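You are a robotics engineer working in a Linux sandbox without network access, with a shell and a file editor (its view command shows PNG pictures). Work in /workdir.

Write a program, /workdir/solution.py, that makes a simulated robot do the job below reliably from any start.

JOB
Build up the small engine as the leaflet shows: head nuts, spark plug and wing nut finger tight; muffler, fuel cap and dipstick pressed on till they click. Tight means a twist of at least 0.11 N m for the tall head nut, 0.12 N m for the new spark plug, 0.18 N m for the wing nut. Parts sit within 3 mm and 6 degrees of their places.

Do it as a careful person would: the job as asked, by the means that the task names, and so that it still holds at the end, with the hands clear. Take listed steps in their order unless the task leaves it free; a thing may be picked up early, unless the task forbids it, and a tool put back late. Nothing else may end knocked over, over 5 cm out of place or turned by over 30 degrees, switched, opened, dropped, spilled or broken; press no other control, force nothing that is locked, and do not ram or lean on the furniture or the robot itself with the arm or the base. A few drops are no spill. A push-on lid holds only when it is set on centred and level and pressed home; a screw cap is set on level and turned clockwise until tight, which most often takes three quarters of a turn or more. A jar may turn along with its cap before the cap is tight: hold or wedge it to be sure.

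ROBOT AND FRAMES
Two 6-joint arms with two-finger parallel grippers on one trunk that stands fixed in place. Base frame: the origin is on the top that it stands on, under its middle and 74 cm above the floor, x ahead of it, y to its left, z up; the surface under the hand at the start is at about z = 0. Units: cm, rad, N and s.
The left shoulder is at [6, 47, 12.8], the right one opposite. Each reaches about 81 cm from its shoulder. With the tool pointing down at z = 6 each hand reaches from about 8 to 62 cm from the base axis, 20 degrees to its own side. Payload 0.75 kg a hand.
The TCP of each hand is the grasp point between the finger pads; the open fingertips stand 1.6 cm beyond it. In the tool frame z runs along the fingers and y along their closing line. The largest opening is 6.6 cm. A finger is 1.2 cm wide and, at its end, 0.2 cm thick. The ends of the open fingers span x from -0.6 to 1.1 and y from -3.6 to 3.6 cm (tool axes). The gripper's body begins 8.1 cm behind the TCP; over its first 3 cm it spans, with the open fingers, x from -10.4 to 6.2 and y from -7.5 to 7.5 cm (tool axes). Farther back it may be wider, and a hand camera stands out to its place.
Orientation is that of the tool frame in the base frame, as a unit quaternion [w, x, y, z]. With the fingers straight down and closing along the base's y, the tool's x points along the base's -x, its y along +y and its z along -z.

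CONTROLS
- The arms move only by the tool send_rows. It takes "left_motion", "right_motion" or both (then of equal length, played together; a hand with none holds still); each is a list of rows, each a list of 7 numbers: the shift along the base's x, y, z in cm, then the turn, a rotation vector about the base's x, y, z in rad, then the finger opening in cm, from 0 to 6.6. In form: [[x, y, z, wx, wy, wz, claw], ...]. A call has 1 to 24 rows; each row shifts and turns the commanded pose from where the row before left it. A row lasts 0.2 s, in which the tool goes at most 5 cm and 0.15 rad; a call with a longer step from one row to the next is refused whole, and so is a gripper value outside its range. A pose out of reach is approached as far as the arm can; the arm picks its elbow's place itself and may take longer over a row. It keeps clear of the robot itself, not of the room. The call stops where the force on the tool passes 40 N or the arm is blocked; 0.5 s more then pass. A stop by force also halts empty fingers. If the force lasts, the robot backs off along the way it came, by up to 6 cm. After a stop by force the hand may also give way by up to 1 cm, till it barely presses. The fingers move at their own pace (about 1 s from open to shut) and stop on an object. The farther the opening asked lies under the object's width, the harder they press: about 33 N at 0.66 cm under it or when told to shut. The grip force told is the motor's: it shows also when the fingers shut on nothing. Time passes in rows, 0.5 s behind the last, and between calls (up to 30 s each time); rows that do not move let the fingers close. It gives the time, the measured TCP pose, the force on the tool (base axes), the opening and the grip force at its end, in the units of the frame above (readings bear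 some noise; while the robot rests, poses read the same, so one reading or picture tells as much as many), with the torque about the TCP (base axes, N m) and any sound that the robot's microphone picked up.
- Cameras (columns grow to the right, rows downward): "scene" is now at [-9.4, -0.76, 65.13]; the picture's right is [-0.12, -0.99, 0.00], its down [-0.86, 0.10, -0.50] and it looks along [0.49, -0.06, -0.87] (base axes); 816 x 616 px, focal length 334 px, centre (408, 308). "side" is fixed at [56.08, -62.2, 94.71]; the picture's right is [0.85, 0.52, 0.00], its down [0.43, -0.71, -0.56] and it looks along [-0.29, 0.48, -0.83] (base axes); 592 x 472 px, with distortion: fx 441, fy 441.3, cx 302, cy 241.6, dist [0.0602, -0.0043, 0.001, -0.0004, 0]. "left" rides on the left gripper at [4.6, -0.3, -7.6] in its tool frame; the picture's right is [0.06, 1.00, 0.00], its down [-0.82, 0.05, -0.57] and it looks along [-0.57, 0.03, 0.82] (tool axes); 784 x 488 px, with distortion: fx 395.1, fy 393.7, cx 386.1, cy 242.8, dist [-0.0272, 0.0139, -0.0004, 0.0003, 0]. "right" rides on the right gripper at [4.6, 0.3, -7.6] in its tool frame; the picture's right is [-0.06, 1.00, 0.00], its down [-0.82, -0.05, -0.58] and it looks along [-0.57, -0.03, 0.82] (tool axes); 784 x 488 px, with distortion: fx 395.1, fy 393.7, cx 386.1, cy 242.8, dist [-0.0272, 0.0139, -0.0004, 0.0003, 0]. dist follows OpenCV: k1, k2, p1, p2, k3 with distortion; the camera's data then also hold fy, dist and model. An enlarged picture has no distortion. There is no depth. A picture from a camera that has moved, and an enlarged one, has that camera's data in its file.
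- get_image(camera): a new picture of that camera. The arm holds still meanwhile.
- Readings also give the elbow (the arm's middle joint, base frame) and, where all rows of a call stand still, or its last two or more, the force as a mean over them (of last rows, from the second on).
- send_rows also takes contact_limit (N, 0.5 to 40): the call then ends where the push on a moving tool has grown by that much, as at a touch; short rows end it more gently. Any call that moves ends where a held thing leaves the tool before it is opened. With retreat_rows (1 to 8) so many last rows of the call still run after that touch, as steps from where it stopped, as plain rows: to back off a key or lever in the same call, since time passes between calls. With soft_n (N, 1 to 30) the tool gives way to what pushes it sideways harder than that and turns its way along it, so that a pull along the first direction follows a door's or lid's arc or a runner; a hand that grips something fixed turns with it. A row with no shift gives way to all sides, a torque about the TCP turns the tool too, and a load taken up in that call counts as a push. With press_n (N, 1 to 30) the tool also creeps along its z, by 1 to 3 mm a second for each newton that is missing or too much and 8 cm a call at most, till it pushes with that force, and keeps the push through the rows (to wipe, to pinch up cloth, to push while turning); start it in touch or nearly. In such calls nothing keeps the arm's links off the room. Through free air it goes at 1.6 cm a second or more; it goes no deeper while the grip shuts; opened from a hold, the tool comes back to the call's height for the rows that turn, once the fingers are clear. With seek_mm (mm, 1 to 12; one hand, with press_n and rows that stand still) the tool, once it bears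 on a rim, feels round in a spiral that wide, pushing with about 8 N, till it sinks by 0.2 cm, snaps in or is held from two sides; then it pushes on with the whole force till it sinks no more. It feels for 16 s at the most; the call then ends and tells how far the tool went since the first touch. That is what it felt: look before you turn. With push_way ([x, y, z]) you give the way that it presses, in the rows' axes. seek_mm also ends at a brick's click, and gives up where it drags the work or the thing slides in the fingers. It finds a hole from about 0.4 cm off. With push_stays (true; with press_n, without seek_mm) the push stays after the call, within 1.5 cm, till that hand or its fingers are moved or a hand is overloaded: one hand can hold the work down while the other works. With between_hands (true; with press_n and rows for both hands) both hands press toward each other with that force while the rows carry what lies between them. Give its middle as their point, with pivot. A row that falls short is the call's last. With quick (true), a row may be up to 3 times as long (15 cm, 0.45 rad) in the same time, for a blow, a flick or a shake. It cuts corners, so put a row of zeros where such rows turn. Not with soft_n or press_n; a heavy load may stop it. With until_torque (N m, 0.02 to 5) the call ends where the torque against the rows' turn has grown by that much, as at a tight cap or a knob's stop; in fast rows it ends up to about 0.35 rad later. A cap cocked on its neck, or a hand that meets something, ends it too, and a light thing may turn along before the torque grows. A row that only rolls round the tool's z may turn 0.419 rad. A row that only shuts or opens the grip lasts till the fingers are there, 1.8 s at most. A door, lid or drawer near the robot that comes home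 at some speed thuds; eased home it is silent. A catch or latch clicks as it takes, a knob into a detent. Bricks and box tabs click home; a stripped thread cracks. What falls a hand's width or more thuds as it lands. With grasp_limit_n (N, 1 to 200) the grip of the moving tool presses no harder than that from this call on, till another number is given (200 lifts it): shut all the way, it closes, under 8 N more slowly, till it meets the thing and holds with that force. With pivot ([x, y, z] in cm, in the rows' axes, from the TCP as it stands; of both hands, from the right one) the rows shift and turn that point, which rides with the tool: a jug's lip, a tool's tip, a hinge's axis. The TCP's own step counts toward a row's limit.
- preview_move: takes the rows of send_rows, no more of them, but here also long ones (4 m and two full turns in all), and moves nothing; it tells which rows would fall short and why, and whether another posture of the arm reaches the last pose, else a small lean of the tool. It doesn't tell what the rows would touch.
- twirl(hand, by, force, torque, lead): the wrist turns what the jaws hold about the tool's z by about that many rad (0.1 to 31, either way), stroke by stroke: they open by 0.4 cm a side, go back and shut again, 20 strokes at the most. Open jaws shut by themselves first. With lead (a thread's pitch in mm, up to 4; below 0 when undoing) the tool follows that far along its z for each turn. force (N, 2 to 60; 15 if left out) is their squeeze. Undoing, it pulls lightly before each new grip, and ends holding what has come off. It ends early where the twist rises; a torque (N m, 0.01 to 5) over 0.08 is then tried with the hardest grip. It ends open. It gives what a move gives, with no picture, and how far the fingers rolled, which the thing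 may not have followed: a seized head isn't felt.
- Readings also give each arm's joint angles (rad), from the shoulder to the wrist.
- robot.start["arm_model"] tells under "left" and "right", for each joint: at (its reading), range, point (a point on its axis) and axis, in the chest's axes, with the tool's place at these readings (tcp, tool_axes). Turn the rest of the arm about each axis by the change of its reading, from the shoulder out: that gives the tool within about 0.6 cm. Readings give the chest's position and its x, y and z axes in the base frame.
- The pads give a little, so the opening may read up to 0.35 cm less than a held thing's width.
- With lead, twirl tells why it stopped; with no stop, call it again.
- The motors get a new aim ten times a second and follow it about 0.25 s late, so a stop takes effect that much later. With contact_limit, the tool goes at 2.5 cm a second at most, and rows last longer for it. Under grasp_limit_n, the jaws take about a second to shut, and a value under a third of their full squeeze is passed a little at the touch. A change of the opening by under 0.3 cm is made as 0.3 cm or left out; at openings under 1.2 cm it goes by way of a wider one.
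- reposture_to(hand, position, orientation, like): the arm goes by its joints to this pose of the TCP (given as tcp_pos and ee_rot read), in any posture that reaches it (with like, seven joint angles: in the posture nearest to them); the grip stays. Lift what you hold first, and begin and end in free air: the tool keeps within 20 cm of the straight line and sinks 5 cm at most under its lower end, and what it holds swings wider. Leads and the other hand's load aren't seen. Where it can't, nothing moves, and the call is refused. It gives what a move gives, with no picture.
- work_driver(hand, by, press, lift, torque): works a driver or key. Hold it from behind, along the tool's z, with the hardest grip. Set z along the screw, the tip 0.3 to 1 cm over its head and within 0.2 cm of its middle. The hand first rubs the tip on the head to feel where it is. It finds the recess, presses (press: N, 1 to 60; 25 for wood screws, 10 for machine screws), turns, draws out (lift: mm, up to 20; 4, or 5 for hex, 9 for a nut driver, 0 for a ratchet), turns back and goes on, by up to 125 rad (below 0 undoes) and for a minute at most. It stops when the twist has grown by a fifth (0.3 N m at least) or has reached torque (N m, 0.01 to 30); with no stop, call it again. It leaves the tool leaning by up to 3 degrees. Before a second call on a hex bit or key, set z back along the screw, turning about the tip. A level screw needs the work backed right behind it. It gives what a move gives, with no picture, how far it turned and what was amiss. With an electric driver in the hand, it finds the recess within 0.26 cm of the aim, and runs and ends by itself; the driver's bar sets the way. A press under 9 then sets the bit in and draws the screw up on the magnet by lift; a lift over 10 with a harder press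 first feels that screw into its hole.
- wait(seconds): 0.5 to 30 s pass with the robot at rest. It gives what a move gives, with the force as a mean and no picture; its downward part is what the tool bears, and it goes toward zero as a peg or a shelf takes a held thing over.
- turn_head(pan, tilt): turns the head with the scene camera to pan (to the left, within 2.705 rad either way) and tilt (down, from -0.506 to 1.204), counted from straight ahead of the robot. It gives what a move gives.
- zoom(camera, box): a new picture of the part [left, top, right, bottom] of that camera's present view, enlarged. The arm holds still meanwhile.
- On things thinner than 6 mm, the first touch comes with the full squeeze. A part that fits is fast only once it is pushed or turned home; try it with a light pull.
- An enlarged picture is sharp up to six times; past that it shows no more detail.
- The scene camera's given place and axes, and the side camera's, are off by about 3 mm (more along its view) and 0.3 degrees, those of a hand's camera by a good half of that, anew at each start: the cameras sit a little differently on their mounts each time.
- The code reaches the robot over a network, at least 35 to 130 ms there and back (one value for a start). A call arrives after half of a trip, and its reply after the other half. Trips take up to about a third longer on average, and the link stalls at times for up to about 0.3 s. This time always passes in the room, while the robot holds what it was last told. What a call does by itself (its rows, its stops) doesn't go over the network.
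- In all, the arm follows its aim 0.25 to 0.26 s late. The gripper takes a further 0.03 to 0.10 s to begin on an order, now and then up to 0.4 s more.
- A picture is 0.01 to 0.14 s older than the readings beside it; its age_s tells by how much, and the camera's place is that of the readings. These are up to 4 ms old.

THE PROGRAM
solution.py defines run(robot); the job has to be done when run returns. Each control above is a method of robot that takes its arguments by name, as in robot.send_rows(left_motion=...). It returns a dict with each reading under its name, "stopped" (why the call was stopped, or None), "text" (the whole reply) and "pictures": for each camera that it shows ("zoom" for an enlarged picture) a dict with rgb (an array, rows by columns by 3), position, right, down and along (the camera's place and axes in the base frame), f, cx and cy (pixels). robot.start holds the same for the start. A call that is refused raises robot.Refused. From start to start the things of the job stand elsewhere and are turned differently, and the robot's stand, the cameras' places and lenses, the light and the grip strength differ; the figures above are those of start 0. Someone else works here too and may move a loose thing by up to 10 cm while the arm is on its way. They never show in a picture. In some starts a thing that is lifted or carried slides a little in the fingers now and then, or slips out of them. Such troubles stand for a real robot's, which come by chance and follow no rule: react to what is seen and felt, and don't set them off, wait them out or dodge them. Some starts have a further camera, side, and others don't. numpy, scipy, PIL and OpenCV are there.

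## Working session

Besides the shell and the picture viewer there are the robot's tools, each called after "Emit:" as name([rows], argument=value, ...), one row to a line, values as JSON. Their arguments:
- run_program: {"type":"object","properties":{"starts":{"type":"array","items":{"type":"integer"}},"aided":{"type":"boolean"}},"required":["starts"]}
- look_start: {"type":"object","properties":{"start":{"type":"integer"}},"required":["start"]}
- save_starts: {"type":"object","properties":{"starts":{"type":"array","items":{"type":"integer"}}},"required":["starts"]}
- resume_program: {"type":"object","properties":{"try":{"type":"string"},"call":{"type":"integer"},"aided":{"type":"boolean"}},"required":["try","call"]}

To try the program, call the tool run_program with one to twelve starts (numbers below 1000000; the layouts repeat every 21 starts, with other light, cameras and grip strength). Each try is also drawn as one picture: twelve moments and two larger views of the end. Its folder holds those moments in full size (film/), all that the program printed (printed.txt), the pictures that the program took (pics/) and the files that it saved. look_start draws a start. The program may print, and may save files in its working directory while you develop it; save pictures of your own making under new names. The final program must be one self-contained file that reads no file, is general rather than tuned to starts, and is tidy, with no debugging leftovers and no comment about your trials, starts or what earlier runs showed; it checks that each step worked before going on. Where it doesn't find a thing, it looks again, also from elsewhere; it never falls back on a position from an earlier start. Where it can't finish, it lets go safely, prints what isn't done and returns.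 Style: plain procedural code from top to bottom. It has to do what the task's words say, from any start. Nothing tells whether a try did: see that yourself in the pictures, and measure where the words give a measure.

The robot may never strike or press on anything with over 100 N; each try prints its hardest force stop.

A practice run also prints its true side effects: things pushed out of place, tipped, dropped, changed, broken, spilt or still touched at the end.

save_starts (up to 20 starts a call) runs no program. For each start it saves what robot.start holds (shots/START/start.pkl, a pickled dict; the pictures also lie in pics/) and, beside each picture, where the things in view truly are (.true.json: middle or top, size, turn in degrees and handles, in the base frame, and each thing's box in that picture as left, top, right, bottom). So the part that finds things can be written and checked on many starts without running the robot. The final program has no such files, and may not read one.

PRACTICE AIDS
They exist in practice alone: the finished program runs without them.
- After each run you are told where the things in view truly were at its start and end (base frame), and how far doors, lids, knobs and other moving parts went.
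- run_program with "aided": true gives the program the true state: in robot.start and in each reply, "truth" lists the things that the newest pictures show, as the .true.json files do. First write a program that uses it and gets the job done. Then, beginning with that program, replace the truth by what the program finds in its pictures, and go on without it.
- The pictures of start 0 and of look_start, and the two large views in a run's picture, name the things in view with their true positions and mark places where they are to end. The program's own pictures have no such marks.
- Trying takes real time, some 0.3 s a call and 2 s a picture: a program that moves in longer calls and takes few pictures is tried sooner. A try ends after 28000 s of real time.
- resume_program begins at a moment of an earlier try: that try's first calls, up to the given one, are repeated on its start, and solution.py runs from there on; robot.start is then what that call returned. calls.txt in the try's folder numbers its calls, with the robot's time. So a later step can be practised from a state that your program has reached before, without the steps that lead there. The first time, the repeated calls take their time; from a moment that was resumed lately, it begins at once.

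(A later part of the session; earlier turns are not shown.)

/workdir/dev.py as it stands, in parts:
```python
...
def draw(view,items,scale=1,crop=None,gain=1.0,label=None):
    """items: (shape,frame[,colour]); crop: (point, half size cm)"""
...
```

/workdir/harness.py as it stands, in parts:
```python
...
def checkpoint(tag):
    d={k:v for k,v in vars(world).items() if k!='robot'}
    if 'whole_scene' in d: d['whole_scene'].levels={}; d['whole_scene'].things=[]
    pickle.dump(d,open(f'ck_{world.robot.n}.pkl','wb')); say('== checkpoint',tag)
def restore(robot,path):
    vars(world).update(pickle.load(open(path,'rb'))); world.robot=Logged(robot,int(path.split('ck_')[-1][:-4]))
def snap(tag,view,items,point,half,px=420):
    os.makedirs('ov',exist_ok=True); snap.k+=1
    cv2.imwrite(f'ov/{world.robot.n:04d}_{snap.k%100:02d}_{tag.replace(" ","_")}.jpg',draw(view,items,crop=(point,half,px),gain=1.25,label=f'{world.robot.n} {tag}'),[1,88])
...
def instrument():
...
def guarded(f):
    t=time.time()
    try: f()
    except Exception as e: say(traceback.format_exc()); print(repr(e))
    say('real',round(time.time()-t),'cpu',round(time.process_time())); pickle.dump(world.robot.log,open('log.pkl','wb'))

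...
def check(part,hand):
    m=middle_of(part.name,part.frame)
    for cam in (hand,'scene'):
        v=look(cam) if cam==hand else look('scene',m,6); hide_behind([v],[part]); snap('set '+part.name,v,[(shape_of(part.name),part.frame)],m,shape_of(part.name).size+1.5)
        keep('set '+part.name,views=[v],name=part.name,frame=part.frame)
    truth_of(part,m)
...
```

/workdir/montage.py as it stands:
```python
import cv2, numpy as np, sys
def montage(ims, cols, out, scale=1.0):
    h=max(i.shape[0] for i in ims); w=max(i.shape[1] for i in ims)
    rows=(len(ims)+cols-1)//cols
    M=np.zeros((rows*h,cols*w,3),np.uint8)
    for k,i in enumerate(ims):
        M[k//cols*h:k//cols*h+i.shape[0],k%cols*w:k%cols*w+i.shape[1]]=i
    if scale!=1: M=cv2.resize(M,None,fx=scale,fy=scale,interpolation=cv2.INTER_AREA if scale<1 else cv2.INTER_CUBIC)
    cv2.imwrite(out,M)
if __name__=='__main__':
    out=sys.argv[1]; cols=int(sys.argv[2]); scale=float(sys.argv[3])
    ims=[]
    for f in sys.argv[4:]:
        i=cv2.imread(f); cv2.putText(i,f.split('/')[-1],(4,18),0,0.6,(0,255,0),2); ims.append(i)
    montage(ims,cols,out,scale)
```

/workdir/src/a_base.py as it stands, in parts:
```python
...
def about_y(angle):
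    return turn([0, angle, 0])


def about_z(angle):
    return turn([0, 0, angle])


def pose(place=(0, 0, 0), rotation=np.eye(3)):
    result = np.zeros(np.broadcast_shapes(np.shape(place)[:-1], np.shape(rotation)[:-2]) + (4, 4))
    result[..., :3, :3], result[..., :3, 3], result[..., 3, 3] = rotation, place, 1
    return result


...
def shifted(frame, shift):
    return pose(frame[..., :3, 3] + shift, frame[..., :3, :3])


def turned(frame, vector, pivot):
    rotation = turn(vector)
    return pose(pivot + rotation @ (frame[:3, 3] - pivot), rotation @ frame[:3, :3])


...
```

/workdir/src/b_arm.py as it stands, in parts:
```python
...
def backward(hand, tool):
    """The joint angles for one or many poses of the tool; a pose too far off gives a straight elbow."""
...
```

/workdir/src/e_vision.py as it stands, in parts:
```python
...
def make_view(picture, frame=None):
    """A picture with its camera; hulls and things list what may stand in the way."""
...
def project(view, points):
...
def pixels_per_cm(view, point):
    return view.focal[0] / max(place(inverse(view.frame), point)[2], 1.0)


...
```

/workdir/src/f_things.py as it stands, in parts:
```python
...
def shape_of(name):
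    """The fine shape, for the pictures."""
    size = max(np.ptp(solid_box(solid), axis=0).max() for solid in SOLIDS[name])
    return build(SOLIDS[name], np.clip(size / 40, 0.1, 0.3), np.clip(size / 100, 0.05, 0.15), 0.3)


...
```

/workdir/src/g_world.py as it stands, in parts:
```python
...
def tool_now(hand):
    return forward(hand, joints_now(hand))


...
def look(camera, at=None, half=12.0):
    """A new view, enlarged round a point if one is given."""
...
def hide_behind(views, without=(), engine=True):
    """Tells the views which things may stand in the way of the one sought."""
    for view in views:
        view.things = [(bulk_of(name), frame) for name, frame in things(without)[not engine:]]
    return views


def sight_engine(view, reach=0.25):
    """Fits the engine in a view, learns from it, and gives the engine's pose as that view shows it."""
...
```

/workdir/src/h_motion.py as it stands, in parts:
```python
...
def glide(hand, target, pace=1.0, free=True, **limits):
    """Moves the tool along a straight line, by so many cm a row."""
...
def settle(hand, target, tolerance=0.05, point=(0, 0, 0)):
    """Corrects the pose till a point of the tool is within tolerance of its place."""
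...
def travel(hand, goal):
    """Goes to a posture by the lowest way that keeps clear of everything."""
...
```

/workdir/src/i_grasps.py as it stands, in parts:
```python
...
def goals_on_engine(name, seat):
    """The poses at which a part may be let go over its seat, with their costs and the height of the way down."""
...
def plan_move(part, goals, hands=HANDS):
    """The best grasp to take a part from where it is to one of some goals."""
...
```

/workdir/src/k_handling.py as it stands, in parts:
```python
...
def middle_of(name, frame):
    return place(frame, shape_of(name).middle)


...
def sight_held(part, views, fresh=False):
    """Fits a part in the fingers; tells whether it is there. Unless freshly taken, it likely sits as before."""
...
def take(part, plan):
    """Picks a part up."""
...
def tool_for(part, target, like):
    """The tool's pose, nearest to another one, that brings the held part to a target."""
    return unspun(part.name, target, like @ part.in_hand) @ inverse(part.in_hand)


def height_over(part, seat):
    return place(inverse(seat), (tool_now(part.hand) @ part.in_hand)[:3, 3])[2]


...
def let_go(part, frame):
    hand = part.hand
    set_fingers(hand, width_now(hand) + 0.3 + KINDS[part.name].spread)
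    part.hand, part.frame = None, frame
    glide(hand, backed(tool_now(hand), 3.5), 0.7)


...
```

```bash
cd /workdir; cat src/i_grasps.py src/j_start.py src/k_handling.py
```

```text
# ---------------------------------------------------------------- choosing grasps

SPINS = pose(rotation=spins(2, np.arange(24) * 15 * DEG))
LEANS = np.arange(-180, 180, 7.5) * DEG


def backed(tool, distance):
    return tool @ pose(-UP * distance)


@lru_cache(None)
def grasps_of(name):
    """The ways to hold a part, each with the tool's pose in the part's frame."""
    grasps = []
    for hold in KINDS[name].grips:
        hulls = [hull_planes(piece, 0) for piece in hand_pieces(hold.width)]
        square = turn(np.cross((0, 1, 0), hold.closing) * 90 * DEG)
        endwise = hold.closing is UP
        for lean, flip in product(LEANS[::12] if endwise and KINDS[name].folds != 2 else LEANS, range(1 + (KINDS[name].folds == 1 or endwise))):
            tool = backed(pose(hold.at, square @ about_z(np.pi * flip) @ about_y(np.pi - lean)), hold.depth)
            points = place(inverse(tool), shape_of(name).creases[:, :3])
            if all((points @ planes[:, :3].T + planes[:, 3]).max(1).min() > -0.13 for planes in hulls):
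                grasps.append(SimpleNamespace(**vars(hold), tool=tool, lean=lean))
    return grasps


def alike(name, frame, any_spin=False):
    """The poses of a part that come to the same thing."""
    folds = KINDS[name].folds
    return frame @ SPINS[::24 if folds == 1 else 12 if folds == 2 and not any_spin else 1]


def posture_cost(joints):
    """Grows where the arm is stretched, folded, twisted or near a limit."""
    q = np.moveaxis(joints, -1, 0)
    cost = 8 * (0.8 - q[2]).clip(0) ** 2 + 4 * (q[2] - 2.6).clip(0) ** 2 + 3 * (0.7 - q[4]).clip(0) ** 2 + \
        0.12 * q[3] ** 2 + 0.03 * q[5] ** 2 + 10 * (np.abs(q[5]) - 2.7).clip(0) ** 2
    return np.where(in_range(joints), cost, np.inf)


def visit_costs(hand, tools):
    """The cost of the postures for each series of poses (series, poses, 4, 4), and those postures."""
    joints = backward(hand, tools)
    smooth = np.abs(np.diff(joints, axis=1)).max((1, 2), initial=0) < 1.0
    return np.where(smooth, posture_cost(joints).max(1), np.inf), joints


def with_room(hand, costs, joints, opening, obstacles, least=0.06):
    """Adds the cost of tight places to those costs."""
    costs, possible = costs.copy(), np.isfinite(costs)
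    if possible.any():
        room = arm_room(hand, joints[possible].reshape(-1, 6), opening, obstacles).reshape(possible.sum(), -1).min(1)
        costs[possible] += np.where(room > least, 0.25 / (room.clip(0) + 0.15), np.inf)
    return costs


def open_width(name, grasp):
    return min(grasp.width + (0.4 if name == 'head' else 0.9), 6.6)


def goals_on_engine(name, seat):
    """The poses at which a part may be let go over its seat, with their costs and the height of the way down."""
    kind = KINDS[name]
    frames = [alike(name, shifted(world.engine @ seat, UP * height), True) for height in kind.let_go]
    heights = np.repeat(kind.let_go, len(frames[0]))
    return SimpleNamespace(frames=np.vstack(frames), costs=np.abs(heights - heights[0]), rises=kind.entry + 1.5 - heights, heights=heights,
                           dearest=DEAR)


def pick_options(part, hand, grasp):
    tools = alike(part.name, part.frame) @ grasp.tool
    tools = tools[(tools[:, 2, 2] < -0.45) & (np.abs(tools[:, 2, 1]) < 0.45)]
    costs, joints = visit_costs(hand, np.stack([backed(tools, 5.5), backed(tools, 2), tools, shifted(tools, UP * 3)], 1))
    costs += grasp.cost + 1.5 * (tools[:, 2, 2] + 1) + 6 * tools[:, 2, 1] ** 2
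    for failed in part.failed:
        costs += 1.0 * (norm(tools[:, :3, 2] - failed[:3, 2], axis=1) + norm(np.cross(tools[:, :3, 1], failed[:3, 1]), axis=1) < 0.4)
    return SimpleNamespace(tools=tools, costs=costs, joints=joints)


def put_options(goals, hand, grip):
    tools = goals.frames @ grip
    index = np.nonzero((tools[:, 2, 2] < 0.15) & (np.abs(tools[:, 2, 1]) < 0.45))[0]
    tools, rises = tools[index], goals.rises[index, None] * UP
    costs, joints = visit_costs(hand, np.stack([shifted(tools, rises), shifted(tools, rises / 2), tools, backed(tools, 2.5)], 1))
    return SimpleNamespace(tools=tools, costs=costs + goals.costs[index] + 1.5 * (tools[:, 2, 2] + 1), joints=joints, index=index)


def plan_move(part, goals, hands=HANDS):
    """The best grasp to take a part from where it is to one of some goals."""
    obstacles, options = things([part]), []
    for hand, grasp in product(hands, grasps_of(part.name)):
        picks = pick_options(part, hand, grasp)
        if np.isfinite(picks.costs).any() and grasp.cost < goals.dearest:
            puts = put_options(goals, hand, grasp.tool)
            options.append((picks.costs.min() + puts.costs.min(initial=np.inf), hand, grasp, picks, puts))
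    best = SimpleNamespace(cost=np.inf)
    for bound, hand, grasp, picks, puts in sorted(options, key=lambda option: option[0]):
        if bound + 0.3 >= best.cost:
            break
        pick_costs = with_room(hand, picks.costs, picks.joints, open_width(part.name, grasp), obstacles)
        if pick_costs.min() + puts.costs.min() < best.cost:
            put_costs = with_room(hand, puts.costs, puts.joints, min(grasp.width + KINDS[part.name].spread, 6.6), obstacles)
            if pick_costs.min() + put_costs.min() < best.cost:
                best = SimpleNamespace(cost=pick_costs.min() + put_costs.min(), hand=hand, grasp=grasp,
                                       pick=picks.tools[pick_costs.argmin()], put=puts.tools[put_costs.argmin()],
                                       goal=puts.index[put_costs.argmin()])
    return best


def resting_pose(name, spot, lean, yaw):
    """A part on the table with its middle over a spot, its top leaning by so many degrees towards yaw."""
    shape, rotation = shape_of(name), about_z(yaw) @ about_y(lean * DEG)
    low = (shape.creases[:, :3] @ rotation[2]).min()
    return pose((*(spot - (rotation @ shape.middle)[:2]), -low), rotation)


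def free_spots(part):
    """For each arm a roomy spot in easy reach, and one between the arms."""
    spots = np.mgrid[10:46:1.5, -48:48.1:1.5].reshape(2, -1).T
    around = np.vstack([polygon(radius, 12) for radius in (0.1, 2.5, 5)])
    balls = np.dstack([spots[:, None] + around, np.ones((len(spots), len(around)))])
    obstacles = things([part])
    room = np.minimum(room_around(balls, 0.0, obstacles, False), room_around(balls + UP * 8, 0.0, obstacles, False))
    reach = np.array([norm(spots - SHOULDER[hand][:2], axis=1) for hand in HANDS])
    merits = [room.clip(max=3) - 0.01 * (reach[k] - 38) ** 2 - 0.03 * norm(spots - part.frame[:2, 3], axis=1) for k in (0, 1)]
    return [spots[merit.argmax()] for merit in merits + [room.clip(max=3) - 0.01 * (reach.max(0) - 38) ** 2]]


def goals_on_table(part, goals):
    """Poses on the table from which the part could well be taken to its goals."""
    frames, costs = [], []
    for spot in free_spots(part):
        yaw = heading(SHOULDER[HANDS[int(spot[1] < 0)]][:2] - spot)
        for lean in set(KINDS[part.name].rests) - {180}:
            for swing in [0] if lean == 0 and KINDS[part.name].folds != 1 else [0, -50, 50] if lean else range(0, 360, 60):
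                frame = resting_pose(part.name, spot, lean, yaw + swing * DEG)
                if part_room(part.name, frame[None], things([part]), False)[0] > 1:
                    stand_in = SimpleNamespace(**{**vars(part), 'frame': frame, 'failed': []})
                    real, part.frame = part.frame, None
                    cost = plan_move(stand_in, goals).cost
                    part.frame = real
                    frames += list(alike(part.name, shifted(frame, UP * 0.1), lean == 0))
                    costs += [cost] * (len(frames) - len(costs))
    return SimpleNamespace(frames=np.reshape(frames, (-1, 4, 4)), costs=np.array(costs), rises=np.full(len(costs), 3.0),
                           dearest=np.inf)


# ---------------------------------------------------------------- getting to know the engine and the arms

def begin(robot):
    world.robot, world.reading = robot, robot.start
    world.errors, world.sightings, world.furniture, world.parts = np.zeros(len(ERROR_SPREADS)), [], [], []
    world.arms = {hand: SimpleNamespace(aim=None, bias=np.zeros(6), opening=6.6,
                                        mount=inverse(read_tool(hand)) @ make_view(robot.start['pictures'][hand]).frame)
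                  for hand in HANDS}
    world.engine = pose((30, 0, 0))
    for hand in HANDS:
        retake(hand)
        if not play(hand, rows_along(hand, [joints_now(hand), raised(hand, REST_POSTURE, 6), REST_POSTURE])):
            raise Trouble('the arm was held up')


def find_engine():
    for pan in (0.0, 0.25, -0.25):
        ask('turn_head', pan=pan, tilt=0.98)
        view = world.whole_scene = look('scene')
        starts = [pose((32, 40 * pan, 0), about_z(yaw)) for yaw in np.arange(-24, 25, 8) * DEG]
        result = search(shape_of('engine'), starts, [view], freedom((32, 40 * pan, 10), [6, 6, 0.2], [0.003, 0.003, 0.1]), 14, 5, 1200)
        if result.score > 0.4:
            world.errors[:4] = *result.frame[:2, 3], 0, heading(result.frame[:3, 0])
            world.engine = engine_pose(world.errors)
            if sight_engine(look('scene', place(world.engine, UP * 12), 15), 1.0) is not None:
                return
    raise Trouble('the engine is not to be seen')


def viewing_pose(hand, point, distance, swing, lean, roll):
    """The tool's pose that shows a point above the fingertips; swing and roll count from the arm's own side."""
    side = heading(point - SHOULDER[hand])
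    rotation = about_z(side + swing) @ about_y(np.pi - lean) @ about_z(roll)
    return pose(point, rotation) @ pose((1.5 + 0.12 * distance, 0, -distance))


def calibrate_arm(hand):
    """Looks at the engine from several sides, which shows how far the arm's readings are off."""
    take_over(hand)
    side, sighted = 1 if hand == 'left' else -1, 0
    for distance, swing, lean, roll in ((14, 0, 30, 0), (11, 45, 35, -20), (9, 0, 12, 75), (9, -40, 45, 20), (9, 0, 15, -70),
                                        (12, 20, 55, 0), (16, -20, 25, 30)):
        joints = backward(hand, viewing_pose(hand, place(world.engine, UP * DECK), distance, *np.array([swing * side, lean, roll * side]) * DEG))
        if sighted < 5 and in_range(joints):
            travel(hand, joints)
            sighted += sight_engine(look(hand), (6, 3, 1.5, 1, 0.8)[sighted]) is not None
    if sighted < 3:
        raise Trouble(f'the {hand} hand does not see the engine')


# ---------------------------------------------------------------- taking and putting

FINE = [0.2, 0.15, 0.1, 0.07, 0.05, 0.04]


def new_part(name, frame):
    return SimpleNamespace(name=name, frame=frame, hand=None, in_hand=None, failed=[], seat=None)


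def middle_of(name, frame):
    return place(frame, shape_of(name).middle)


def resting_freedom(name, frame, reach, height=0.15):
    spin = min(0.3 * reach, 0.25) if KINDS[name].folds or tilt(frame) > 0.5 else 0.0
    return freedom(middle_of(name, frame), [reach, reach, height], [0.012, 0.012, spin])


def sight_part(part, view, reach):
    """Fits a part that stands about in a view; tells whether it is there."""
    hide_behind([view], [part])
    shape, free = shape_of(part.name), resting_freedom(part.name, part.frame, reach * 0.6)
    starts = [part.frame] + [part.frame @ SPINS[2]] * (KINDS[part.name].folds == 6)
    result = search(shape, starts, [view], free, reach) if reach > 0.3 else fit(shape, part.frame, [view], free, FINE)
    if result.score > 0.35 and result.count > 20:
        part.frame = result.frame
        return True
    return False


def sight_held(part, views, fresh=False):
    """Fits a part in the fingers; tells whether it is there. Unless freshly taken, it likely sits as before."""
    hide_behind(views, [part])
    tool, shape = tool_now(part.hand), shape_of(part.name)
    before, pivot = tool @ part.in_hand, place(tool, UP * 1.1)
    result = fit(shape, before, views, freedom(pivot, [0.03, 0.02, 0.03], [0.005, 0.012, 0.005], tool[:3, :3]), FINE[3:])
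    starts = [turned(before, tool[:3, 1] * angle, pivot) @ spin for angle in (0, -0.1, 0.1, -0.2, 0.2)
              for spin in SPINS[:3 if KINDS[part.name].folds == 6 else 1:2]]
    free = freedom(pivot, [0.3, 0.08, 0.3], [0.04, 0.1, 0.04], tool[:3, :3])
    other = max(fit(shape, before, views, free, FINE), search(shape, starts, views, free, 0.8), key=lambda found: found.score)
    if other.score > result.score + (0 if fresh else 0.06):
        result = other
    if result.score > 0.3 and result.count > 15:
        part.in_hand = inverse(tool) @ result.frame
        return True
    return False


def take(part, plan):
    """Picks a part up."""
    hand, kind, arm = plan.hand, KINDS[part.name], world.arms[plan.hand]
    take_over(hand)
    arm.opening = min(open_width(part.name, plan.grasp) + 1.0, 6.6)
    travel(hand, backward(hand, backed(plan.pick, 5.5)))
    pick = plan.pick
    for back, reach in ((2.8, 1.5), (0, 0.3)):
        before = part.frame
        if not sight_part(part, look(hand), reach):
            raise Trouble(f'the {part.name} is not where it was')
        pick = carried_along(part.name, before, part.frame) @ pick
        arm.opening = open_width(part.name, plan.grasp)
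        glide(hand, backed(pick, back), 0.8)
        settle(hand, backed(pick, back), 0.06 if back or part.name == 'head' else 0.1, UP * TIP)
    set_fingers(hand, 0, grasp_limit_n=kind.squeeze)
    tool = tool_now(hand)
    part.hand, part.in_hand = hand, inverse(tool) @ part.frame
    part.in_hand[1, 3] -= place(part.in_hand, plan.grasp.at)[1]
    glide(hand, shifted(tool, UP * (3 + lift_needed(part))), 0.6)
    if not sight_held(part, [look(hand)], True):
        raise Trouble(f'the {part.name} is not in the hand')


def lift_needed(part):
    return max(4.1 - part.frame[2, 3] - 1.5, 0) if part.name in ('spark plug', 'dipstick') else 0


def unspun(name, target, frame):
    """The target, turned about its axis as the frame is, if the part's spin makes no difference."""
    if KINDS[name].folds == 1:
        return target
    rotation = (inverse(target) @ frame)[:3, :3]
    return target @ pose(rotation=about_z(np.arctan2(rotation[1, 0] - rotation[0, 1], rotation[0, 0] + rotation[1, 1])))


def carried_along(name, before, after):
    """The least motion that takes a part from one pose to another."""
    return (after if KINDS[name].folds == 2 else unspun(name, after, before)) @ inverse(before)


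def tool_for(part, target, like):
    """The tool's pose, nearest to another one, that brings the held part to a target."""
    return unspun(part.name, target, like @ part.in_hand) @ inverse(part.in_hand)


def height_over(part, seat):
    return place(inverse(seat), (tool_now(part.hand) @ part.in_hand)[:3, 3])[2]


def lower_into(part, seat, put, lowest):
    """Brings the held part over its seat (given on the engine) and down to a height above it."""
    hand, kind = part.hand, KINDS[part.name]
    travel(hand, backward(hand, tool_for(part, shifted(world.engine @ seat, UP * (kind.entry + 1.5)), put)))
    for _ in range(4):
        for above in (0.9, 0.25):
            view = look(hand)
            engine = sight_engine(view)
            target = (world.engine if engine is None else engine) @ seat
            if not sight_held(part, [view]):
                raise Trouble(f'the {part.name} is not in the hand')
            settle(hand, tool_for(part, shifted(target, UP * (kind.entry + above)), put), 0.05 + 0.1 * above, part.in_hand[:3, 3])
        for height in sorted({max(kind.entry - 0.7, lowest), lowest}, reverse=True):
            glide(hand, tool_for(part, shifted(target, UP * height), put), 0.25, False)
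            if height_over(part, target) > height + 0.35:
                break
        else:
            return target
        glide(hand, tool_for(part, shifted(target, UP * (kind.entry + 1.0)), put), 0.5, False)
    raise Trouble(f'the {part.name} does not go in')


def let_go(part, frame):
    hand = part.hand
    set_fingers(hand, width_now(hand) + 0.3 + KINDS[part.name].spread)
    part.hand, part.frame = None, frame
    glide(hand, backed(tool_now(hand), 3.5), 0.7)


def put_down(part, plan, target):
    """Sets the held part on the table."""
    hand = part.hand
    travel(hand, backward(hand, tool_for(part, shifted(target, UP * 3), plan.put)))
    if not sight_held(part, [look(hand)]):
        raise Trouble(f'the {part.name} is not in the hand')
    glide(hand, tool_for(part, shifted(target, UP * 0.5), plan.put), 0.6)
    glide(hand, tool_for(part, shifted(target, -UP * 0.15), plan.put), 0.2, False)
    let_go(part, unspun(part.name, shifted(target, -UP * 0.1), tool_now(hand) @ part.in_hand))


def bring(part, seat):
    """Takes a part, by way of the table if it lies awkwardly, and lowers it on to its seat."""
    goals = goals_on_engine(part.name, seat)
    plan = plan_move(part, goals)
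    if plan.cost > 4.5:
        table = goals_on_table(part, goals)
        first = plan_move(part, table)
        if first.cost + 1 < plan.cost:
            take(part, first)
            put_down(part, first, table.frames[first.goal])
            plan = plan_move(part, goals)
    if not np.isfinite(plan.cost):
        raise Trouble(f'there is no way to take the {part.name}')
    take(part, plan)
    return lower_into(part, seat, plan.put, goals.heights[plan.goal])


def set_on(part, seat):
    hand, target = None, bring(part, seat)
    hand = part.hand
    let_go(part, target)
    check(part, hand)
```

```bash
cd /workdir; cat dev.py harness.py devtruth.py lg sheet.py solution.py; ls runs
```

```text
import glob, pickle, json, time, sys
def load_src(g, upto='z'):
    for f in sorted(glob.glob('/workdir/src/*.py')):
        if f.split('/')[-1][0]<=upto: exec(compile(open(f).read(),f,'exec'),g)
load_src(globals())
np.set_printoptions(precision=2,suppress=True,linewidth=170)
from montage import montage
from cam import loadcam, loadrun
def draw(view,items,scale=1,crop=None,gain=1.0,label=None):
    """items: (shape,frame[,colour]); crop: (point, half size cm)"""
    im=cv2.convertScaleAbs(view.rgb[:,:,::-1],alpha=gain); o=np.zeros(2)
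    if crop is not None:
        c=project(view,np.array(crop[0],float)); r=crop[1]*pixels_per_cm(view,np.array(crop[0],float)); scale=crop[2]/(2*r); o=c-r
        im=cv2.warpAffine(im,np.c_[np.eye(2)*scale,-o*scale],(crop[2],crop[2]),flags=cv2.INTER_CUBIC)
    else: im=cv2.warpAffine(im,np.c_[np.eye(2)*scale,[0,0]],tuple((view.size*scale).astype(int)),flags=cv2.INTER_CUBIC)
    for it in items:
        e=visible_edges(it[0],it[1],view)
        for u in (project(view,place(it[1],e[:,:3]))-o)*scale: cv2.circle(im,(int(u[0]*16),int(u[1]*16)),14,it[2] if len(it)>2 else (0,255,0),-1,cv2.LINE_AA,4)
    if label: cv2.putText(im,label,(4,18),0,0.55,(255,255,0),2)
    return im
exec(open('/workdir/devtruth.py').read())
exec(open('/workdir/harness.py').read())
"""Development harness: logs calls, saves overlays and checkpoints. exec'd into dev's globals."""
import os, traceback
class Logged:
    def __init__(s,robot,n=0):
        s.r=robot; s.start=robot.start; s.Refused=robot.Refused; s.n=n; s.truth={}; s.log=[]; s.eat(robot.start); s.verbose=False
    def eat(s,r):
        T=r.get('truth') or []
        if isinstance(T,dict): T=T.get('things',[])
        s.last_truth=T
        for t in T: s.truth[(t['name'],tuple(t['centre']))]=t
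    def __getattr__(s,name):
        def call(**k):
            r=getattr(s.r,name)(**k); s.n+=1; s.eat(r)
            s.log.append((s.n,name,k,{a:b for a,b in r.items() if a not in('pictures','truth')}))
            odd=[f'{a}={b}' for a,b in r.items() if (a=='stopped' and b) or 'reach' in a or 'sound' in a or 'hear' in a]
            if odd: say('   !',name,*odd)
            if s.verbose and name not in('get_image','zoom'): say('   .',name,{a:b for a,b in k.items() if 'motion' not in a},brief(r))
            return r
        return call
KNOWN=('stopped','text','pictures','truth','time_s','chest position','chest axes','head pan, tilt')
def brief(r):
    return ' '.join(f'{a}={b}' for a,b in r.items() if a not in KNOWN and not a.startswith(('left_','right_')))
def say(*a):
    with open('log.txt','a') as f: print(f"[{getattr(world,'robot',None) and world.robot.n}|{world.reading['time_s']:.0f}s]" if hasattr(world,'reading') else '',*a,file=f)
def state(h):
    r=world.reading; return f"w={r[h+'_gripper_width']} g={r[h+'_grasp_force']} F={r[h+'_ft_force']} M={r[h+'_wrist_torque']}"
def checkpoint(tag):
    d={k:v for k,v in vars(world).items() if k!='robot'}
    if 'whole_scene' in d: d['whole_scene'].levels={}; d['whole_scene'].things=[]
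    pickle.dump(d,open(f'ck_{world.robot.n}.pkl','wb')); say('== checkpoint',tag)
def restore(robot,path):
    vars(world).update(pickle.load(open(path,'rb'))); world.robot=Logged(robot,int(path.split('ck_')[-1][:-4]))
def snap(tag,view,items,point,half,px=420):
    os.makedirs('ov',exist_ok=True); snap.k+=1
    cv2.imwrite(f'ov/{world.robot.n:04d}_{snap.k%100:02d}_{tag.replace(" ","_")}.jpg',draw(view,items,crop=(point,half,px),gain=1.25,label=f'{world.robot.n} {tag}'),[1,88])
snap.k=0
def keep(tag,**k):
    """Stores a view with its context for work offline."""
    os.makedirs('views',exist_ok=True)
    vs=[SimpleNamespace(**{**vars(v),'levels':{},'things':[],'rgb':cv2.imencode('.jpg',v.rgb,[1,97])[1]}) for v in k.pop('views')]
    pickle.dump(dict(k,views=vs,things=things(),tag=tag),open(f'views/{world.robot.n:04d}_{tag.replace(" ","_")}.pkl','wb'))
def unkeep(f):
    d=pickle.load(open(f,'rb'))
    for v in d['views']: v.rgb=cv2.imdecode(v.rgb,1)
    return d
def wrap(name):
    def deco(f):
        inner=globals()[name]; globals()[name]=lambda *a,**k: f(inner,*a,**k)
    return deco
LAST=SimpleNamespace(result=None,all=[])
def instrument():
    @wrap('fit')
    def _(f,*a,**k): LAST.result=f(*a,**k); LAST.all=LAST.all[-20:]+[LAST.result]; return LAST.result
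    @wrap('search')
    def _(f,*a,**k): LAST.result=f(*a,**k); return LAST.result
    @wrap('sight_engine')
    def _(f,view,reach=0.25):
        E=world.engine; F=view.frame; r=f(view,reach); R=LAST.result
        say(f'  engine {view.camera} score {R.score:.2f} n {R.count} off',place(inverse(E)@R.frame,UP*DECK)-UP*DECK,(difference(E,R.frame)[3:]/DEG).round(1),'' if r is None else f'left {place(inverse(world.engine)@r,UP*DECK)-UP*DECK}')
        if r is None or reach>.5: snap('engine',view,[(shape_of('engine'),view.frame@inverse(F)@R.frame)],place(world.engine,UP*DECK),12,520)
        return r
    @wrap('sight_part')
    def _(f,part,view,*a,**k):
        P=part.frame; ok=f(part,view,*a,**k); R=LAST.result; m=middle_of(part.name,R.frame)
        say(f'  part {part.name} {ok} score {R.score:.2f} n {R.count} off',m-middle_of(part.name,P),(difference(P,R.frame)[3:]/DEG).round(1))
        snap(f'see {part.name} {R.score:.2f}',view,[(shape_of(part.name),R.frame)],m,shape_of(part.name).size+.6); keep('see '+part.name,views=[view],name=part.name,frame=R.frame,start=P); return ok
    @wrap('sight_held')
    def _(f,part,views,*a,**k):
        P=part.in_hand; LAST.all=[]; ok=f(part,views,*a,**k); T=tool_now(part.hand); R=min(LAST.all,key=lambda r:norm(r.frame-T@part.in_hand)); Q=inverse(T)@R.frame; m=middle_of(part.name,R.frame)
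        say(f'  held {part.name} {ok} score {R.score:.2f} ({LAST.all[0].score:.2f}) n {R.count} off',middle_of(part.name,Q)-middle_of(part.name,P),(difference(P,Q)[3:]/DEG).round(1),state(part.hand))
        tr=[t for t in world.robot.last_truth if NAMES.get(t['name'])==part.name and norm(m-t['centre'])<3]
        if tr: say('     truth off',m-tr[0]['centre'],'tilt',round(tilt(R.frame)/DEG,1),tr[0]['tilt'])
        for v in views: snap(f'held {part.name} {R.score:.2f}',v,[(shape_of(part.name),R.frame)],m,shape_of(part.name).size+.8)
        keep('held '+part.name,views=views,name=part.name,frame=R.frame,tool=T,start=T@P); return ok
    @wrap('plan_move')
    def _(f,part,*a,**k):
        b=f(part,*a,**k)
        if any(part is p for p in world.parts): say(f'  plan {part.name} at',part.frame[:3,3].round(1),f'{b.cost:.2f}',*((b.hand,'lean',round(b.grasp.lean/DEG),backward(b.hand,b.pick).round(1),backward(b.hand,b.put).round(1)) if b.cost<1e9 else ()))
        return b
    @wrap('settle')
    def _(f,hand,target,tolerance=0.05,point=(0,0,0)):
        n=world.robot.n; f(hand,target,tolerance,point); now=tool_now(hand)
        say(f'  settle {world.robot.n-n} calls',place(now,point)-place(target,point),round(norm(difference(target,now)[3:])/DEG,2))
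    @wrap('height_over')
    def _(f,part,seat):
        r=f(part,seat); say('  over seat',place(inverse(seat),(tool_now(part.hand)@part.in_hand)[:3,3]),state(part.hand)); return r
    @wrap('set_fingers')
    def _(f,hand,*a,**k): f(hand,*a,**k); say('  fingers',a,state(hand))
def parts_from_truth():
    world.parts=[new_part(*truth_frame(t)) for t in world.robot.truth.values() if t['name'] in NAMES]
    world.furniture=[('stand',shifted(p.frame,[0,0,-1.2])) for p in world.parts if p.name=='gasket']+[('rack',pose((*p.frame[:2,3],0))) for p in world.parts if p.name=='spark plug']
    say('truth',sorted(t['name'] for t in world.robot.truth.values()))
def start_number(): return int(os.getcwd().split('start')[-1].split('_')[0])
def guarded(f):
    t=time.time()
    try: f()
    except Exception as e: say(traceback.format_exc()); print(repr(e))
    say('real',round(time.time()-t),'cpu',round(time.process_time())); pickle.dump(world.robot.log,open('log.pkl','wb'))

def sheet(files,out='/workdir/v/a.png',cols=5,px=300):
    montage([cv2.resize(i,(px,px*i.shape[0]//i.shape[1]),interpolation=cv2.INTER_AREA) for i in map(cv2.imread,files)],cols,out)
def check(part,hand):
    m=middle_of(part.name,part.frame)
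    for cam in (hand,'scene'):
        v=look(cam) if cam==hand else look('scene',m,6); hide_behind([v],[part]); snap('set '+part.name,v,[(shape_of(part.name),part.frame)],m,shape_of(part.name).size+1.5)
        keep('set '+part.name,views=[v],name=part.name,frame=part.frame)
    truth_of(part,m)
def truth_of(part,m=None):
    m=middle_of(part.name,part.frame) if m is None else m
    say('  truth',[(np.round(t['centre']-m,2),t['centre'][2],t['yaw'],t['tilt']) for t in world.robot.last_truth if NAMES.get(t['name'])==part.name and norm(m-t['centre'])<6])
NAMES={'intake valve':'intake valve','exhaust valve':'exhaust valve','dowel sleeve':'dowel sleeve','copper head gasket':'gasket','cylinder head':'head','tall head nut':'head nut','new spark plug':'spark plug','air cleaner pan':'pan','pleated element':'element','air cleaner lid':'lid','wing nut':'wing nut','tank strainer':'strainer','muffler':'muffler','fuel cap':'fuel cap','dipstick':'dipstick'}
def truth_frame(t):
    n=NAMES.get(t['name'])
    if n is None: return None,None
    sh=shape_of(n); h=sh.high[2]-sh.margin; y=t['yaw']*DEG
    if t['tilt']<45: R=about_z(y+(np.pi/2 if n in('head','gasket') else 0))
    else: R=about_z(y-np.pi/2)@about_y(t['tilt']*DEG)@about_z(np.pi/2)
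    return n,pose(np.array(t['centre'])-R[:,2]*h/2,R)
def truth_parts(k):
    seen={}
    for f in glob.glob(f'/workdir/shots/{k}/pics/*.true.json'):
        for t in json.load(open(f))['things']: seen[(t['name'],tuple(t['centre']))]=t
    return [truth_frame(t) for t in seen.values() if t['name'] in NAMES]
#!/bin/bash
# lg RUN [from] [to]: compact log
awk -F'[][|]' -v a=${2:-37} -v b=${3:-99999} '/^\[/{on=($2>=a&&$2<=b)} on' /workdir/runs/$1/log.txt | grep -v "${SKIP:-engine \|settle \|^    \|^  File}" | sed 's/  */ /g; s/\[ /[/g; s/ \]/]/g; s/array//g; s/score //; s/True //' | cut -c1-${W:-150}
import sys,cv2
from montage import montage
cols,px=int(sys.argv[1]),int(sys.argv[2])
montage([cv2.resize(i,(px,px*i.shape[0]//i.shape[1]),interpolation=cv2.INTER_AREA if px<i.shape[1] else cv2.INTER_CUBIC) for i in map(cv2.imread,sys.argv[3:])],cols,'/workdir/v/a.png')
import sys; sys.path.insert(0,'/workdir')
exec(open('/workdir/dev.py').read())
def run(robot):
    instrument()
    def job():
        restore(robot,'/workdir/runs/010_start6/ck_128.pkl')
        p=[p for p in world.parts if p.name=='head'][0]; h='left'
        plan=plan_move(p,goals_on_engine('head',KINDS['head'].seats[0])); travel(h,backward(h,backed(plan.pick,5.5))); sight_part(p,look(h),1.5); sight_part(p,look(h),.3)
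        set_fingers(h,0); R=(inverse(p.frame)@plan.pick)[:3,:3]; R=about_z(heading(R[:,1])-np.pi/2)@about_y(np.pi)
        for x,y in [(3,.44),(3,0),(3,1.76),(0,2.64),(0,3.08),(0,3.52),(0,-3.52),(0,-3.08),(0,-2.75),(2.3,2.7),(0,4.4)]:
            T=lambda z:p.frame@pose((x,y,z+1.6),R)
            glide(h,T(3.5)); settle(h,T(3.4),.06,UP*1.6); glide(h,T(1.0),.12,False,contact_limit=7)
            say('probe',x,y,place(inverse(p.frame)@tool_now(h),UP*1.6),state(h)); glide(h,T(3.8),.6,False)
    guarded(job)
002_start0
003_start0
004_start0
005_start0
006_start2
006_start7
007_start15
008_start0
008_start3
009_start0
009_start2
009_start3
010_start0
010_start3
010_start6
011_start6
012_start6
```

View /workdir/start0/pics/000_scene.png

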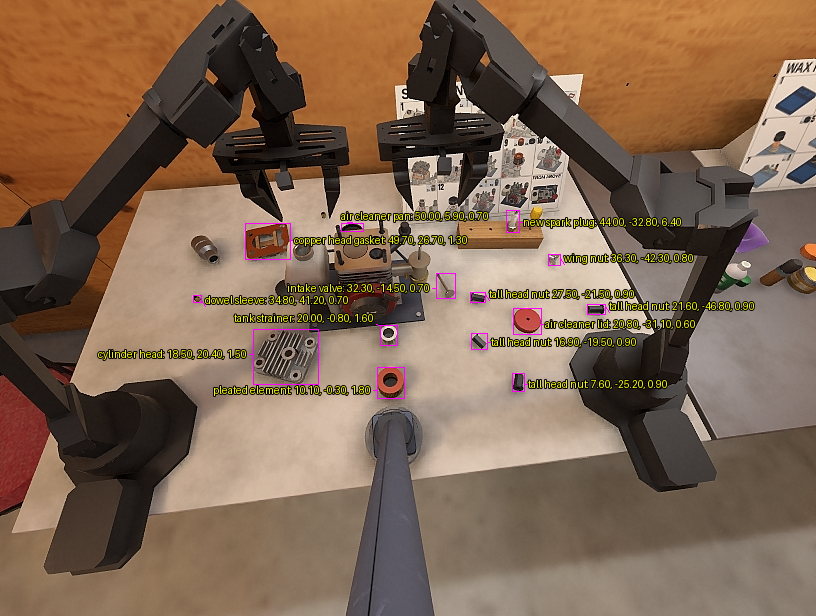

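```bash
cd /workdir; ./lg 010_start6 100 200 | tail -40; ls runs/010_start6; tail -30 runs/010_start6/printed.txt | cut -c1-250
```

```text
[102|160s] truth [(([0.05, 0.12, 0.02]), 16.0, -16.0, 0)]
[102|160s] == checkpoint gasket
[102|160s] plan gasket at [40.6 30.6 0.8] 1.73 left lean 0 [-0.5 0.2 2.1 -0. 0.9 0.8] [-1.2 0.4 1.2 -0. 1.6 0.4]
[104|164s] part gasket 0.86 n 243 off [0.21 -0.13 0.21] [-0.1 0.2 -0.6]
[110|169s] part gasket 0.85 n 260 off [-0.03 -0.02 0.01] [0.1 0. 0.]
[115|174s] fingers (0,) w=2.23 g=13.8 F=[4.5, -3.2, -0.1] M=[0.04, 0.15, 0.1]
[117|176s] held gasket 0.84 (0.46) n 214 off [0.11 0.04 0.03] [-0.6 -0.6 0.4] w=2.23 g=13.7 F=[-0.8, -1.2, -7.0] M=[-0.04, -0.11, -0.09]
[117|176s] truth off [0.22 -0.24 -0.22] tilt 0.3 0
[119|181s] held gasket 0.83 (0.83) n 211 off [0.04 -0. -0.] [-0. -0. -0.] w=2.23 g=14.2 F=[0.3, -2.1, 4.8] M=[0.12, 0.08, 0.08]
[119|181s] truth off [0.01 -0. -0.15] tilt 0.4 0
[121|182s] held gasket 0.81 (0.81) n 208 off [-0.01 -0.02 0.01] [0.1 0.2 0.1] w=2.23 g=13.8 F=[0.0, -3.0, 4.1] M=[0.11, 0.16, 0.09]
[121|182s] truth off [-0.01 0. -0.12] tilt 0.4 1
[123|185s] over seat [-0.02 0.02 2.5] w=2.23 g=13.6 F=[7.0, -15.3, 5.1] M=[0.11, 0.13, -0.11]
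[124|187s] over seat [-0. -0.08 0.75] w=2.23 g=13.7 F=[-0.1, -0.7, 4.4] M=[0.14, 0.02, 0.1]
[125|188s] fingers (3.13,) w=3.13 g=0.0 F=[1.3, -1.1, 4.9] M=[0.09, 0.11, 0.02]
[128|190s] truth [(([-0.01, -0.06, 0.11]), 16.1, -90.0, 0)]
[128|190s] == checkpoint head
[128|190s] plan head at [23.9 27.5 -0.5] 0.50 left lean 7 [-0.9 -0.1 2.4 0.2 0.8 -1.3] [-1.2 0.5 1. 0.1 1.6 -1.2]
[130|195s] part head 0.58 n 948 off [0.14 -0.03 0.53] [0.4 0. -0.5]
[139|203s] part head 0.56 n 884 off [0.01 0.01 -0.02] [0. 0.1 -0.]
[148|212s] fingers (0,) w=5.68 g=28.6 F=[2.7, -2.1, -0.1] M=[0.03, -0.08, 0.06]
[150|213s] held head 0.52 (0.20) n 738 off [0.12 -0.36 0.22] [0.2 -1.1 0.3] w=4.91 g=28.2 F=[-0.2, -0.6, -11.8] M=[-0.11, -0.12, 0.07]
[150|213s] truth off [0.19 0.01 0.03] tilt 1.1 1
[152|219s] held head 0.59 (0.59) n 739 off [0.01 0. 0.] [-0. 0. -0.] w=4.91 g=28.7 F=[-0.9, 4.2, -3.1] M=[0.16, 0.01, -0.06]
[152|219s] truth off [0.02 -0.04 0.01] tilt 0.2 1
[156|222s] held head 0.58 (0.58) n 739 off [0.01 0.01 -0.01] [-0. 0.1 0.] w=4.91 g=28.4 F=[-8.0, 17.0, -13.4] M=[-0.12, -0.02, -0.1]
[156|222s] truth off [-0.01 -0.01 -0.01] tilt 0.2 1
[158|225s] over seat [-0.07 -0.05 2.34] w=4.91 g=29.2 F=[9.9, -20.0, 3.5] M=[0.14, 0.1, -0.05]
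[159|227s] over seat [-0.02 -0.08 0.12] w=4.91 g=28.5 F=[7.3, -17.0, 2.8] M=[0.18, 0.16, -0.1]
[160|228s] fingers (5.36,) w=5.32 g=0.1 F=[5.3, -11.5, 2.2] M=[0.14, 0.14, 0.0]
[163|230s] truth [(([-0.04, -0.04, -0.08]), 17.7, -90.0, 0)]
[163|230s] == checkpoint head nut
[163|230s] plan head nut at [46.1 6.5 1.1] 2.23 left lean -60 [-0.6 0.6 1.6 -0.8 0.6 1.4] [-0.7 0.2 1.6 -1.1 1.5 -1.3]
[165|236s] part head nut False 0.17 n 212 off [0.67 -0.64 0.02] [0. -0. -0.6]
[165|236s] Traceback (most recent call last):
<run_path>.Trouble: the head nut is not where it was

[165|236s] real 314 cpu 13
calls.txt
ck_102.pkl
ck_128.pkl
ck_163.pkl
ck_36.pkl
ck_77.pkl
film
film.png
log.pkl
log.txt
ov
pics
printed.txt
solution.py
views
Trouble('the head nut is not where it was')
```

```bash
cd /workdir; cat cam.py | head -40; cat > t_nut.py <<'E'
exec(open('/workdir/dev.py').read())
out=[]
for k in (0,6):
    st=pickle.load(open(f'shots/{k}/start.pkl','rb')); v=make_view(st['pictures']['scene'])
    for t in json.load(open(glob.glob(f'shots/{k}/pics/*scene.true.json')[0]))['things']:
        if t['name']=='tall head nut':
            print(t['centre'],t['yaw'],t['tilt'],t.get('size'))
            R=about_z(t['yaw']*DEG)@about_y(t['tilt']*DEG); F=pose(np.array(t['centre'])-R[:,2]*1.4,R)
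            im=draw(v,[],crop=(t['centre'],3,200),gain=1.6); 
            c=project(v,np.array(t['centre'],float)); s=200/(6*pixels_per_cm(v,np.array(t['centre'],float))); e=(project(v,F[:3,3])-c)*s+100
            cv2.circle(im,tuple(e.astype(int)),3,(0,255,0),-1); out.append(im)
montage(out,4,'v/a.png')
E
python3 t_nut.py
```

```text
import numpy as np, json, cv2
from lib import *
def loadcam(f):
    c=json.load(open(f+'.json')); c['rgb']=cv2.imread(f+'.png')[:,:,::-1].copy(); return c
def campose(c):
    R=np.array([c['right'],c['down'],c['along']]).T; u,_,v=np.linalg.svd(R); return T_(u@v,c['position'])
def Kd(c): return np.array([[c['f'],0,c['cx']],[0,c.get('fy',c['f']),c['cy']],[0,0,1.]]), np.array(c.get('dist',[0,0,0,0,0]),float)
def rays(c,uv,T=None):
    K,d=Kd(c); n=cv2.undistortPoints(np.array(uv,float).reshape(-1,1,2),K,d).reshape(-1,2)
    T=campose(c) if T is None else T
    v=np.c_[n,np.ones(len(n))]@T[:3,:3].T
    return T[:3,3],v/np.linalg.norm(v,axis=1)[:,None]
def proj(c,P,T=None):
    K,d=Kd(c); T=campose(c) if T is None else T
    X=(np.array(P,float).reshape(-1,3)-T[:3,3])@T[:3,:3]; x=X[:,0]/X[:,2]; y=X[:,1]/X[:,2]; r=x*x+y*y; k=1+d[0]*r+d[1]*r*r
    return np.c_[K[0,0]*(x*k+2*d[2]*x*y+d[3]*(r+2*x*x))+K[0,2],K[1,1]*(y*k+d[2]*(r+2*y*y)+2*d[3]*x*y)+K[1,2]]
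def tri(obs):
    A=np.zeros((3,3)); b=np.zeros(3); L=[]
    for o in obs:
        p,v=rays(o[0],[o[1]],o[2] if len(o)>2 else None); v=v[0]; M=np.eye(3)-np.outer(v,v); A+=M; b+=M@p; L.append((M,p))
    X=np.linalg.solve(A,b); return X,max(np.linalg.norm(M@(X-p)) for M,p in L)
import glob
def loadrun(d):
    L=pickle.load(open(d+'/log.pkl','rb')); F=[f[:-4] for f in sorted(glob.glob(d+'/pics/*.png')) if not f.split('/')[-1].startswith('000_')]
    P=[e for e in L if e['pics']]; assert len(P)==len(F),(len(P),len(F))
    for e,f in zip(P,F): e['f']=f; e['cam']=e['k']['camera']
    return L,P
[7.6, -25.2, 0.9] -25.0 97 [2.1, 2.1, 2.8]
[21.6, -46.8, 0.9] 80.0 97 [2.1, 2.1, 2.8]
[27.5, -21.5, 0.9] -105.0 97 [2.1, 2.1, 2.8]
[16.9, -19.5, 0.9] -143.0 97 [2.1, 2.1, 2.8]
[45.8, 8.5, 0.9] -170.0 97 [2.1, 2.1, 2.8]
[11.3, 14.0, 0.9] 95.0 97 [2.1, 2.1, 2.8]
[30.1, -17.6, 0.9] -116.0 97 [2.1, 2.1, 2.8]
[41.1, -0.5, 0.9] -160.0 97 [2.1, 2.1, 2.8]
```

View /workdir/v/a.png

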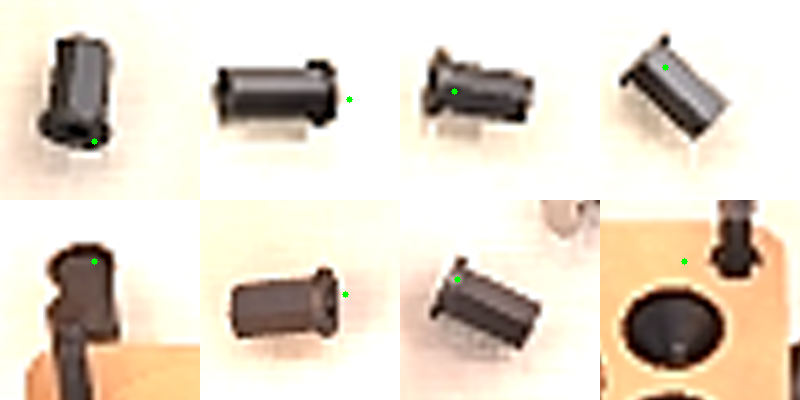

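```bash
cd /workdir; python3 - <<'E'
s=open('devtruth.py').read()
s=s.replace("    else: R=about_z(y-np.pi/2)","    elif n=='head nut': R=about_z(y)@about_y(t['tilt']*DEG)\n    else: R=about_z(y-np.pi/2)")
open('devtruth.py','w').write(s)
E
cat > solution.py <<'E'
import sys; sys.path.insert(0,'/workdir')
exec(open('/workdir/dev.py').read())
def run(robot):
    instrument()
    def job():
        restore(robot,'/workdir/runs/010_start6/ck_163.pkl')
        nuts=[p for p in world.parts if p.name=='head nut']
        for p in nuts: p.frame=turned(p.frame,UP*np.pi/2,middle_of(p.name,p.frame))
        seat=KINDS['head nut'].seats[0]; goals=goals_on_engine('head nut',seat)
        plans=[plan_move(p,goals) for p in nuts]; k=int(np.argmin([q.cost for q in plans])); p,plan=nuts[k],plans[k]; h=plan.hand
        take(p,plan); put=plan.put
        travel(h,backward(h,tool_for(p,shifted(world.engine@seat,UP*2.5),put)))
        for above in (1.9,1.3):
            v=look(h); E=sight_engine(v); target=(world.engine if E is None else E)@seat
            sight_held(p,[v]); settle(h,tool_for(p,shifted(target,UP*above),put),.06,p.in_hand[:3,3])
        v=look('scene',target[:3,3],6); hide_behind([v],[p]); snap('hover',v,[(shape_of(p.name),tool_now(h)@p.in_hand)],target[:3,3]+UP,3.5)
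        checkpoint('hover'); world.robot.verbose=True
        for z in (.9,.6,.3,0.0):
            glide(h,tool_for(p,shifted(target,UP*z),put),.15,False); height_over(p,target)
        sight_held(p,[look(h)]); height_over(p,target)
        let_go(p,tool_now(h)@p.in_hand); check(p,h); checkpoint('on')
    guarded(job)
E
```

```text
(no output)
```

Emit:
resume_program(try="010_start6", call=163, aided=true)

```text
start 6: the program ran to its end; ended at 242 s after 10 calls; force stops 0; side effects: none; picture: runs/013_start6/film.png
truly, at the start (base frame, cm): intake valve middle [34.3, -23.5, 0.7], turned -171.0 degrees; exhaust valve middle [42.2, -7.1, 0.7], turned -113.0 degrees; dowel sleeve middle [12.1, 4.5, 0.7], turned 107.0 degrees; dowel sleeve middle [15.3, 22.7, 0.7], turned -72.0 degrees; copper head gasket middle [40.6, 30.6, 1.3], turned -71.0 degrees; cylinder head middle [23.9, 27.5, 1.5], turned -75.0 degrees; air cleaner pan middle [51.2, 0.2, 0.7], turned 20.0 degrees; pleated element middle [15.9, -15.8, 1.8], turned 127.0 degrees; air cleaner lid middle [24.4, -38.9, 0.6], turned 0.0 degrees; tank strainer middle [9.2, 30.8, 1.6], turned 27.0 degrees; tall head nut middle [45.8, 8.5, 0.9], turned -170.0 degrees; tall head nut middle [11.3, 14.0, 0.9], turned 95.0 degrees; tall head nut middle [30.1, -17.6, 0.9], turned -116.0 degrees; tall head nut middle [41.1, -0.5, 0.9], turned -160.0 degrees; new spark plug middle [40.9, -29.5, 6.4], turned -88.0 degrees; wing nut middle [24.9, -18.4, 0.8], turned -117.0 degrees
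truly, at the end (base frame, cm): intake valve middle [34.3, -23.5, 0.7], turned -171.0 degrees; exhaust valve middle [42.2, -7.1, 0.7], turned -113.0 degrees; dowel sleeve middle [30.6, -1.5, 16.0], turned -16.0 degrees; copper head gasket middle [27.0, 2.4, 16.1], turned -90.0 degrees; cylinder head middle [27.0, 2.4, 17.7], turned -90.0 degrees; air cleaner pan middle [51.2, 0.2, 0.7], turned 20.0 degrees; pleated element middle [15.9, -15.8, 1.8], turned 127.0 degrees; air cleaner lid middle [24.4, -38.9, 0.6], turned 0.0 degrees; tank strainer middle [9.2, 30.8, 1.6], turned 27.0 degrees; tall head nut middle [45.8, 8.5, 0.9], turned -170.0 degrees; tall head nut middle [11.3, 14.0, 0.9], turned 95.0 degrees; tall head nut middle [30.1, -17.6, 0.9], turned -116.0 degrees; tall head nut middle [41.1, -0.5, 0.9], turned -160.0 degrees; new spark plug middle [40.9, -29.5, 6.4], turned -88.0 degrees; wing nut middle [24.9, -18.4, 0.8], turned -117.0 degrees; muffler middle [23.8, 38.4, 2.1], turned 15.0 degrees
Trouble('the head nut is not where it was')
```

```bash
cd /workdir; ./lg 013_start6 163; python3 sheet.py 3 330 runs/013_start6/ov/*
```

```text
[163|230s] plan head nut at [47.4 8.3 1.1] 2.32 left lean -75 [-0.9 0.7 1.3 0.4 1. -1.3] [-1.6 0.3 1.8 1.3 1.5 1.1]
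[163|230s] plan head nut at [10.9 12.5 1.1] 2.55 left lean -82 [-1.4 0. 2.3 -0. 0.5 0.1] [-1.6 0.3 1.8 1.4 1.6 1.]
[163|230s] plan head nut at [31.2 -16.5 1.1] 2.88 right lean -68 [0.8 0.1 2.4 0.7 0.3 -1.] [0.9 0.8 0.8 1.2 1.7 1.5]
[163|230s] plan head nut at [42.7 -0.5 1.1] 3.96 left lean -98 [-0.9 0.8 1.1 -0.1 1. -1.2] [-1.6 0.2 2.3 2.1 1.4 0.6]
[165|235s] part head nut 0.83 n 145 off [-0.14 0.23 -0.22] [-0.1 -0. -0.9]
[173|242s] part head nut False 0.00 n 0 off [0. 0. 0.] [0. 0. 0.]
[173|242s] Traceback (most recent call last):
<run_path>.Trouble: the head nut is not where it was

[173|242s] real 12 cpu 2
```

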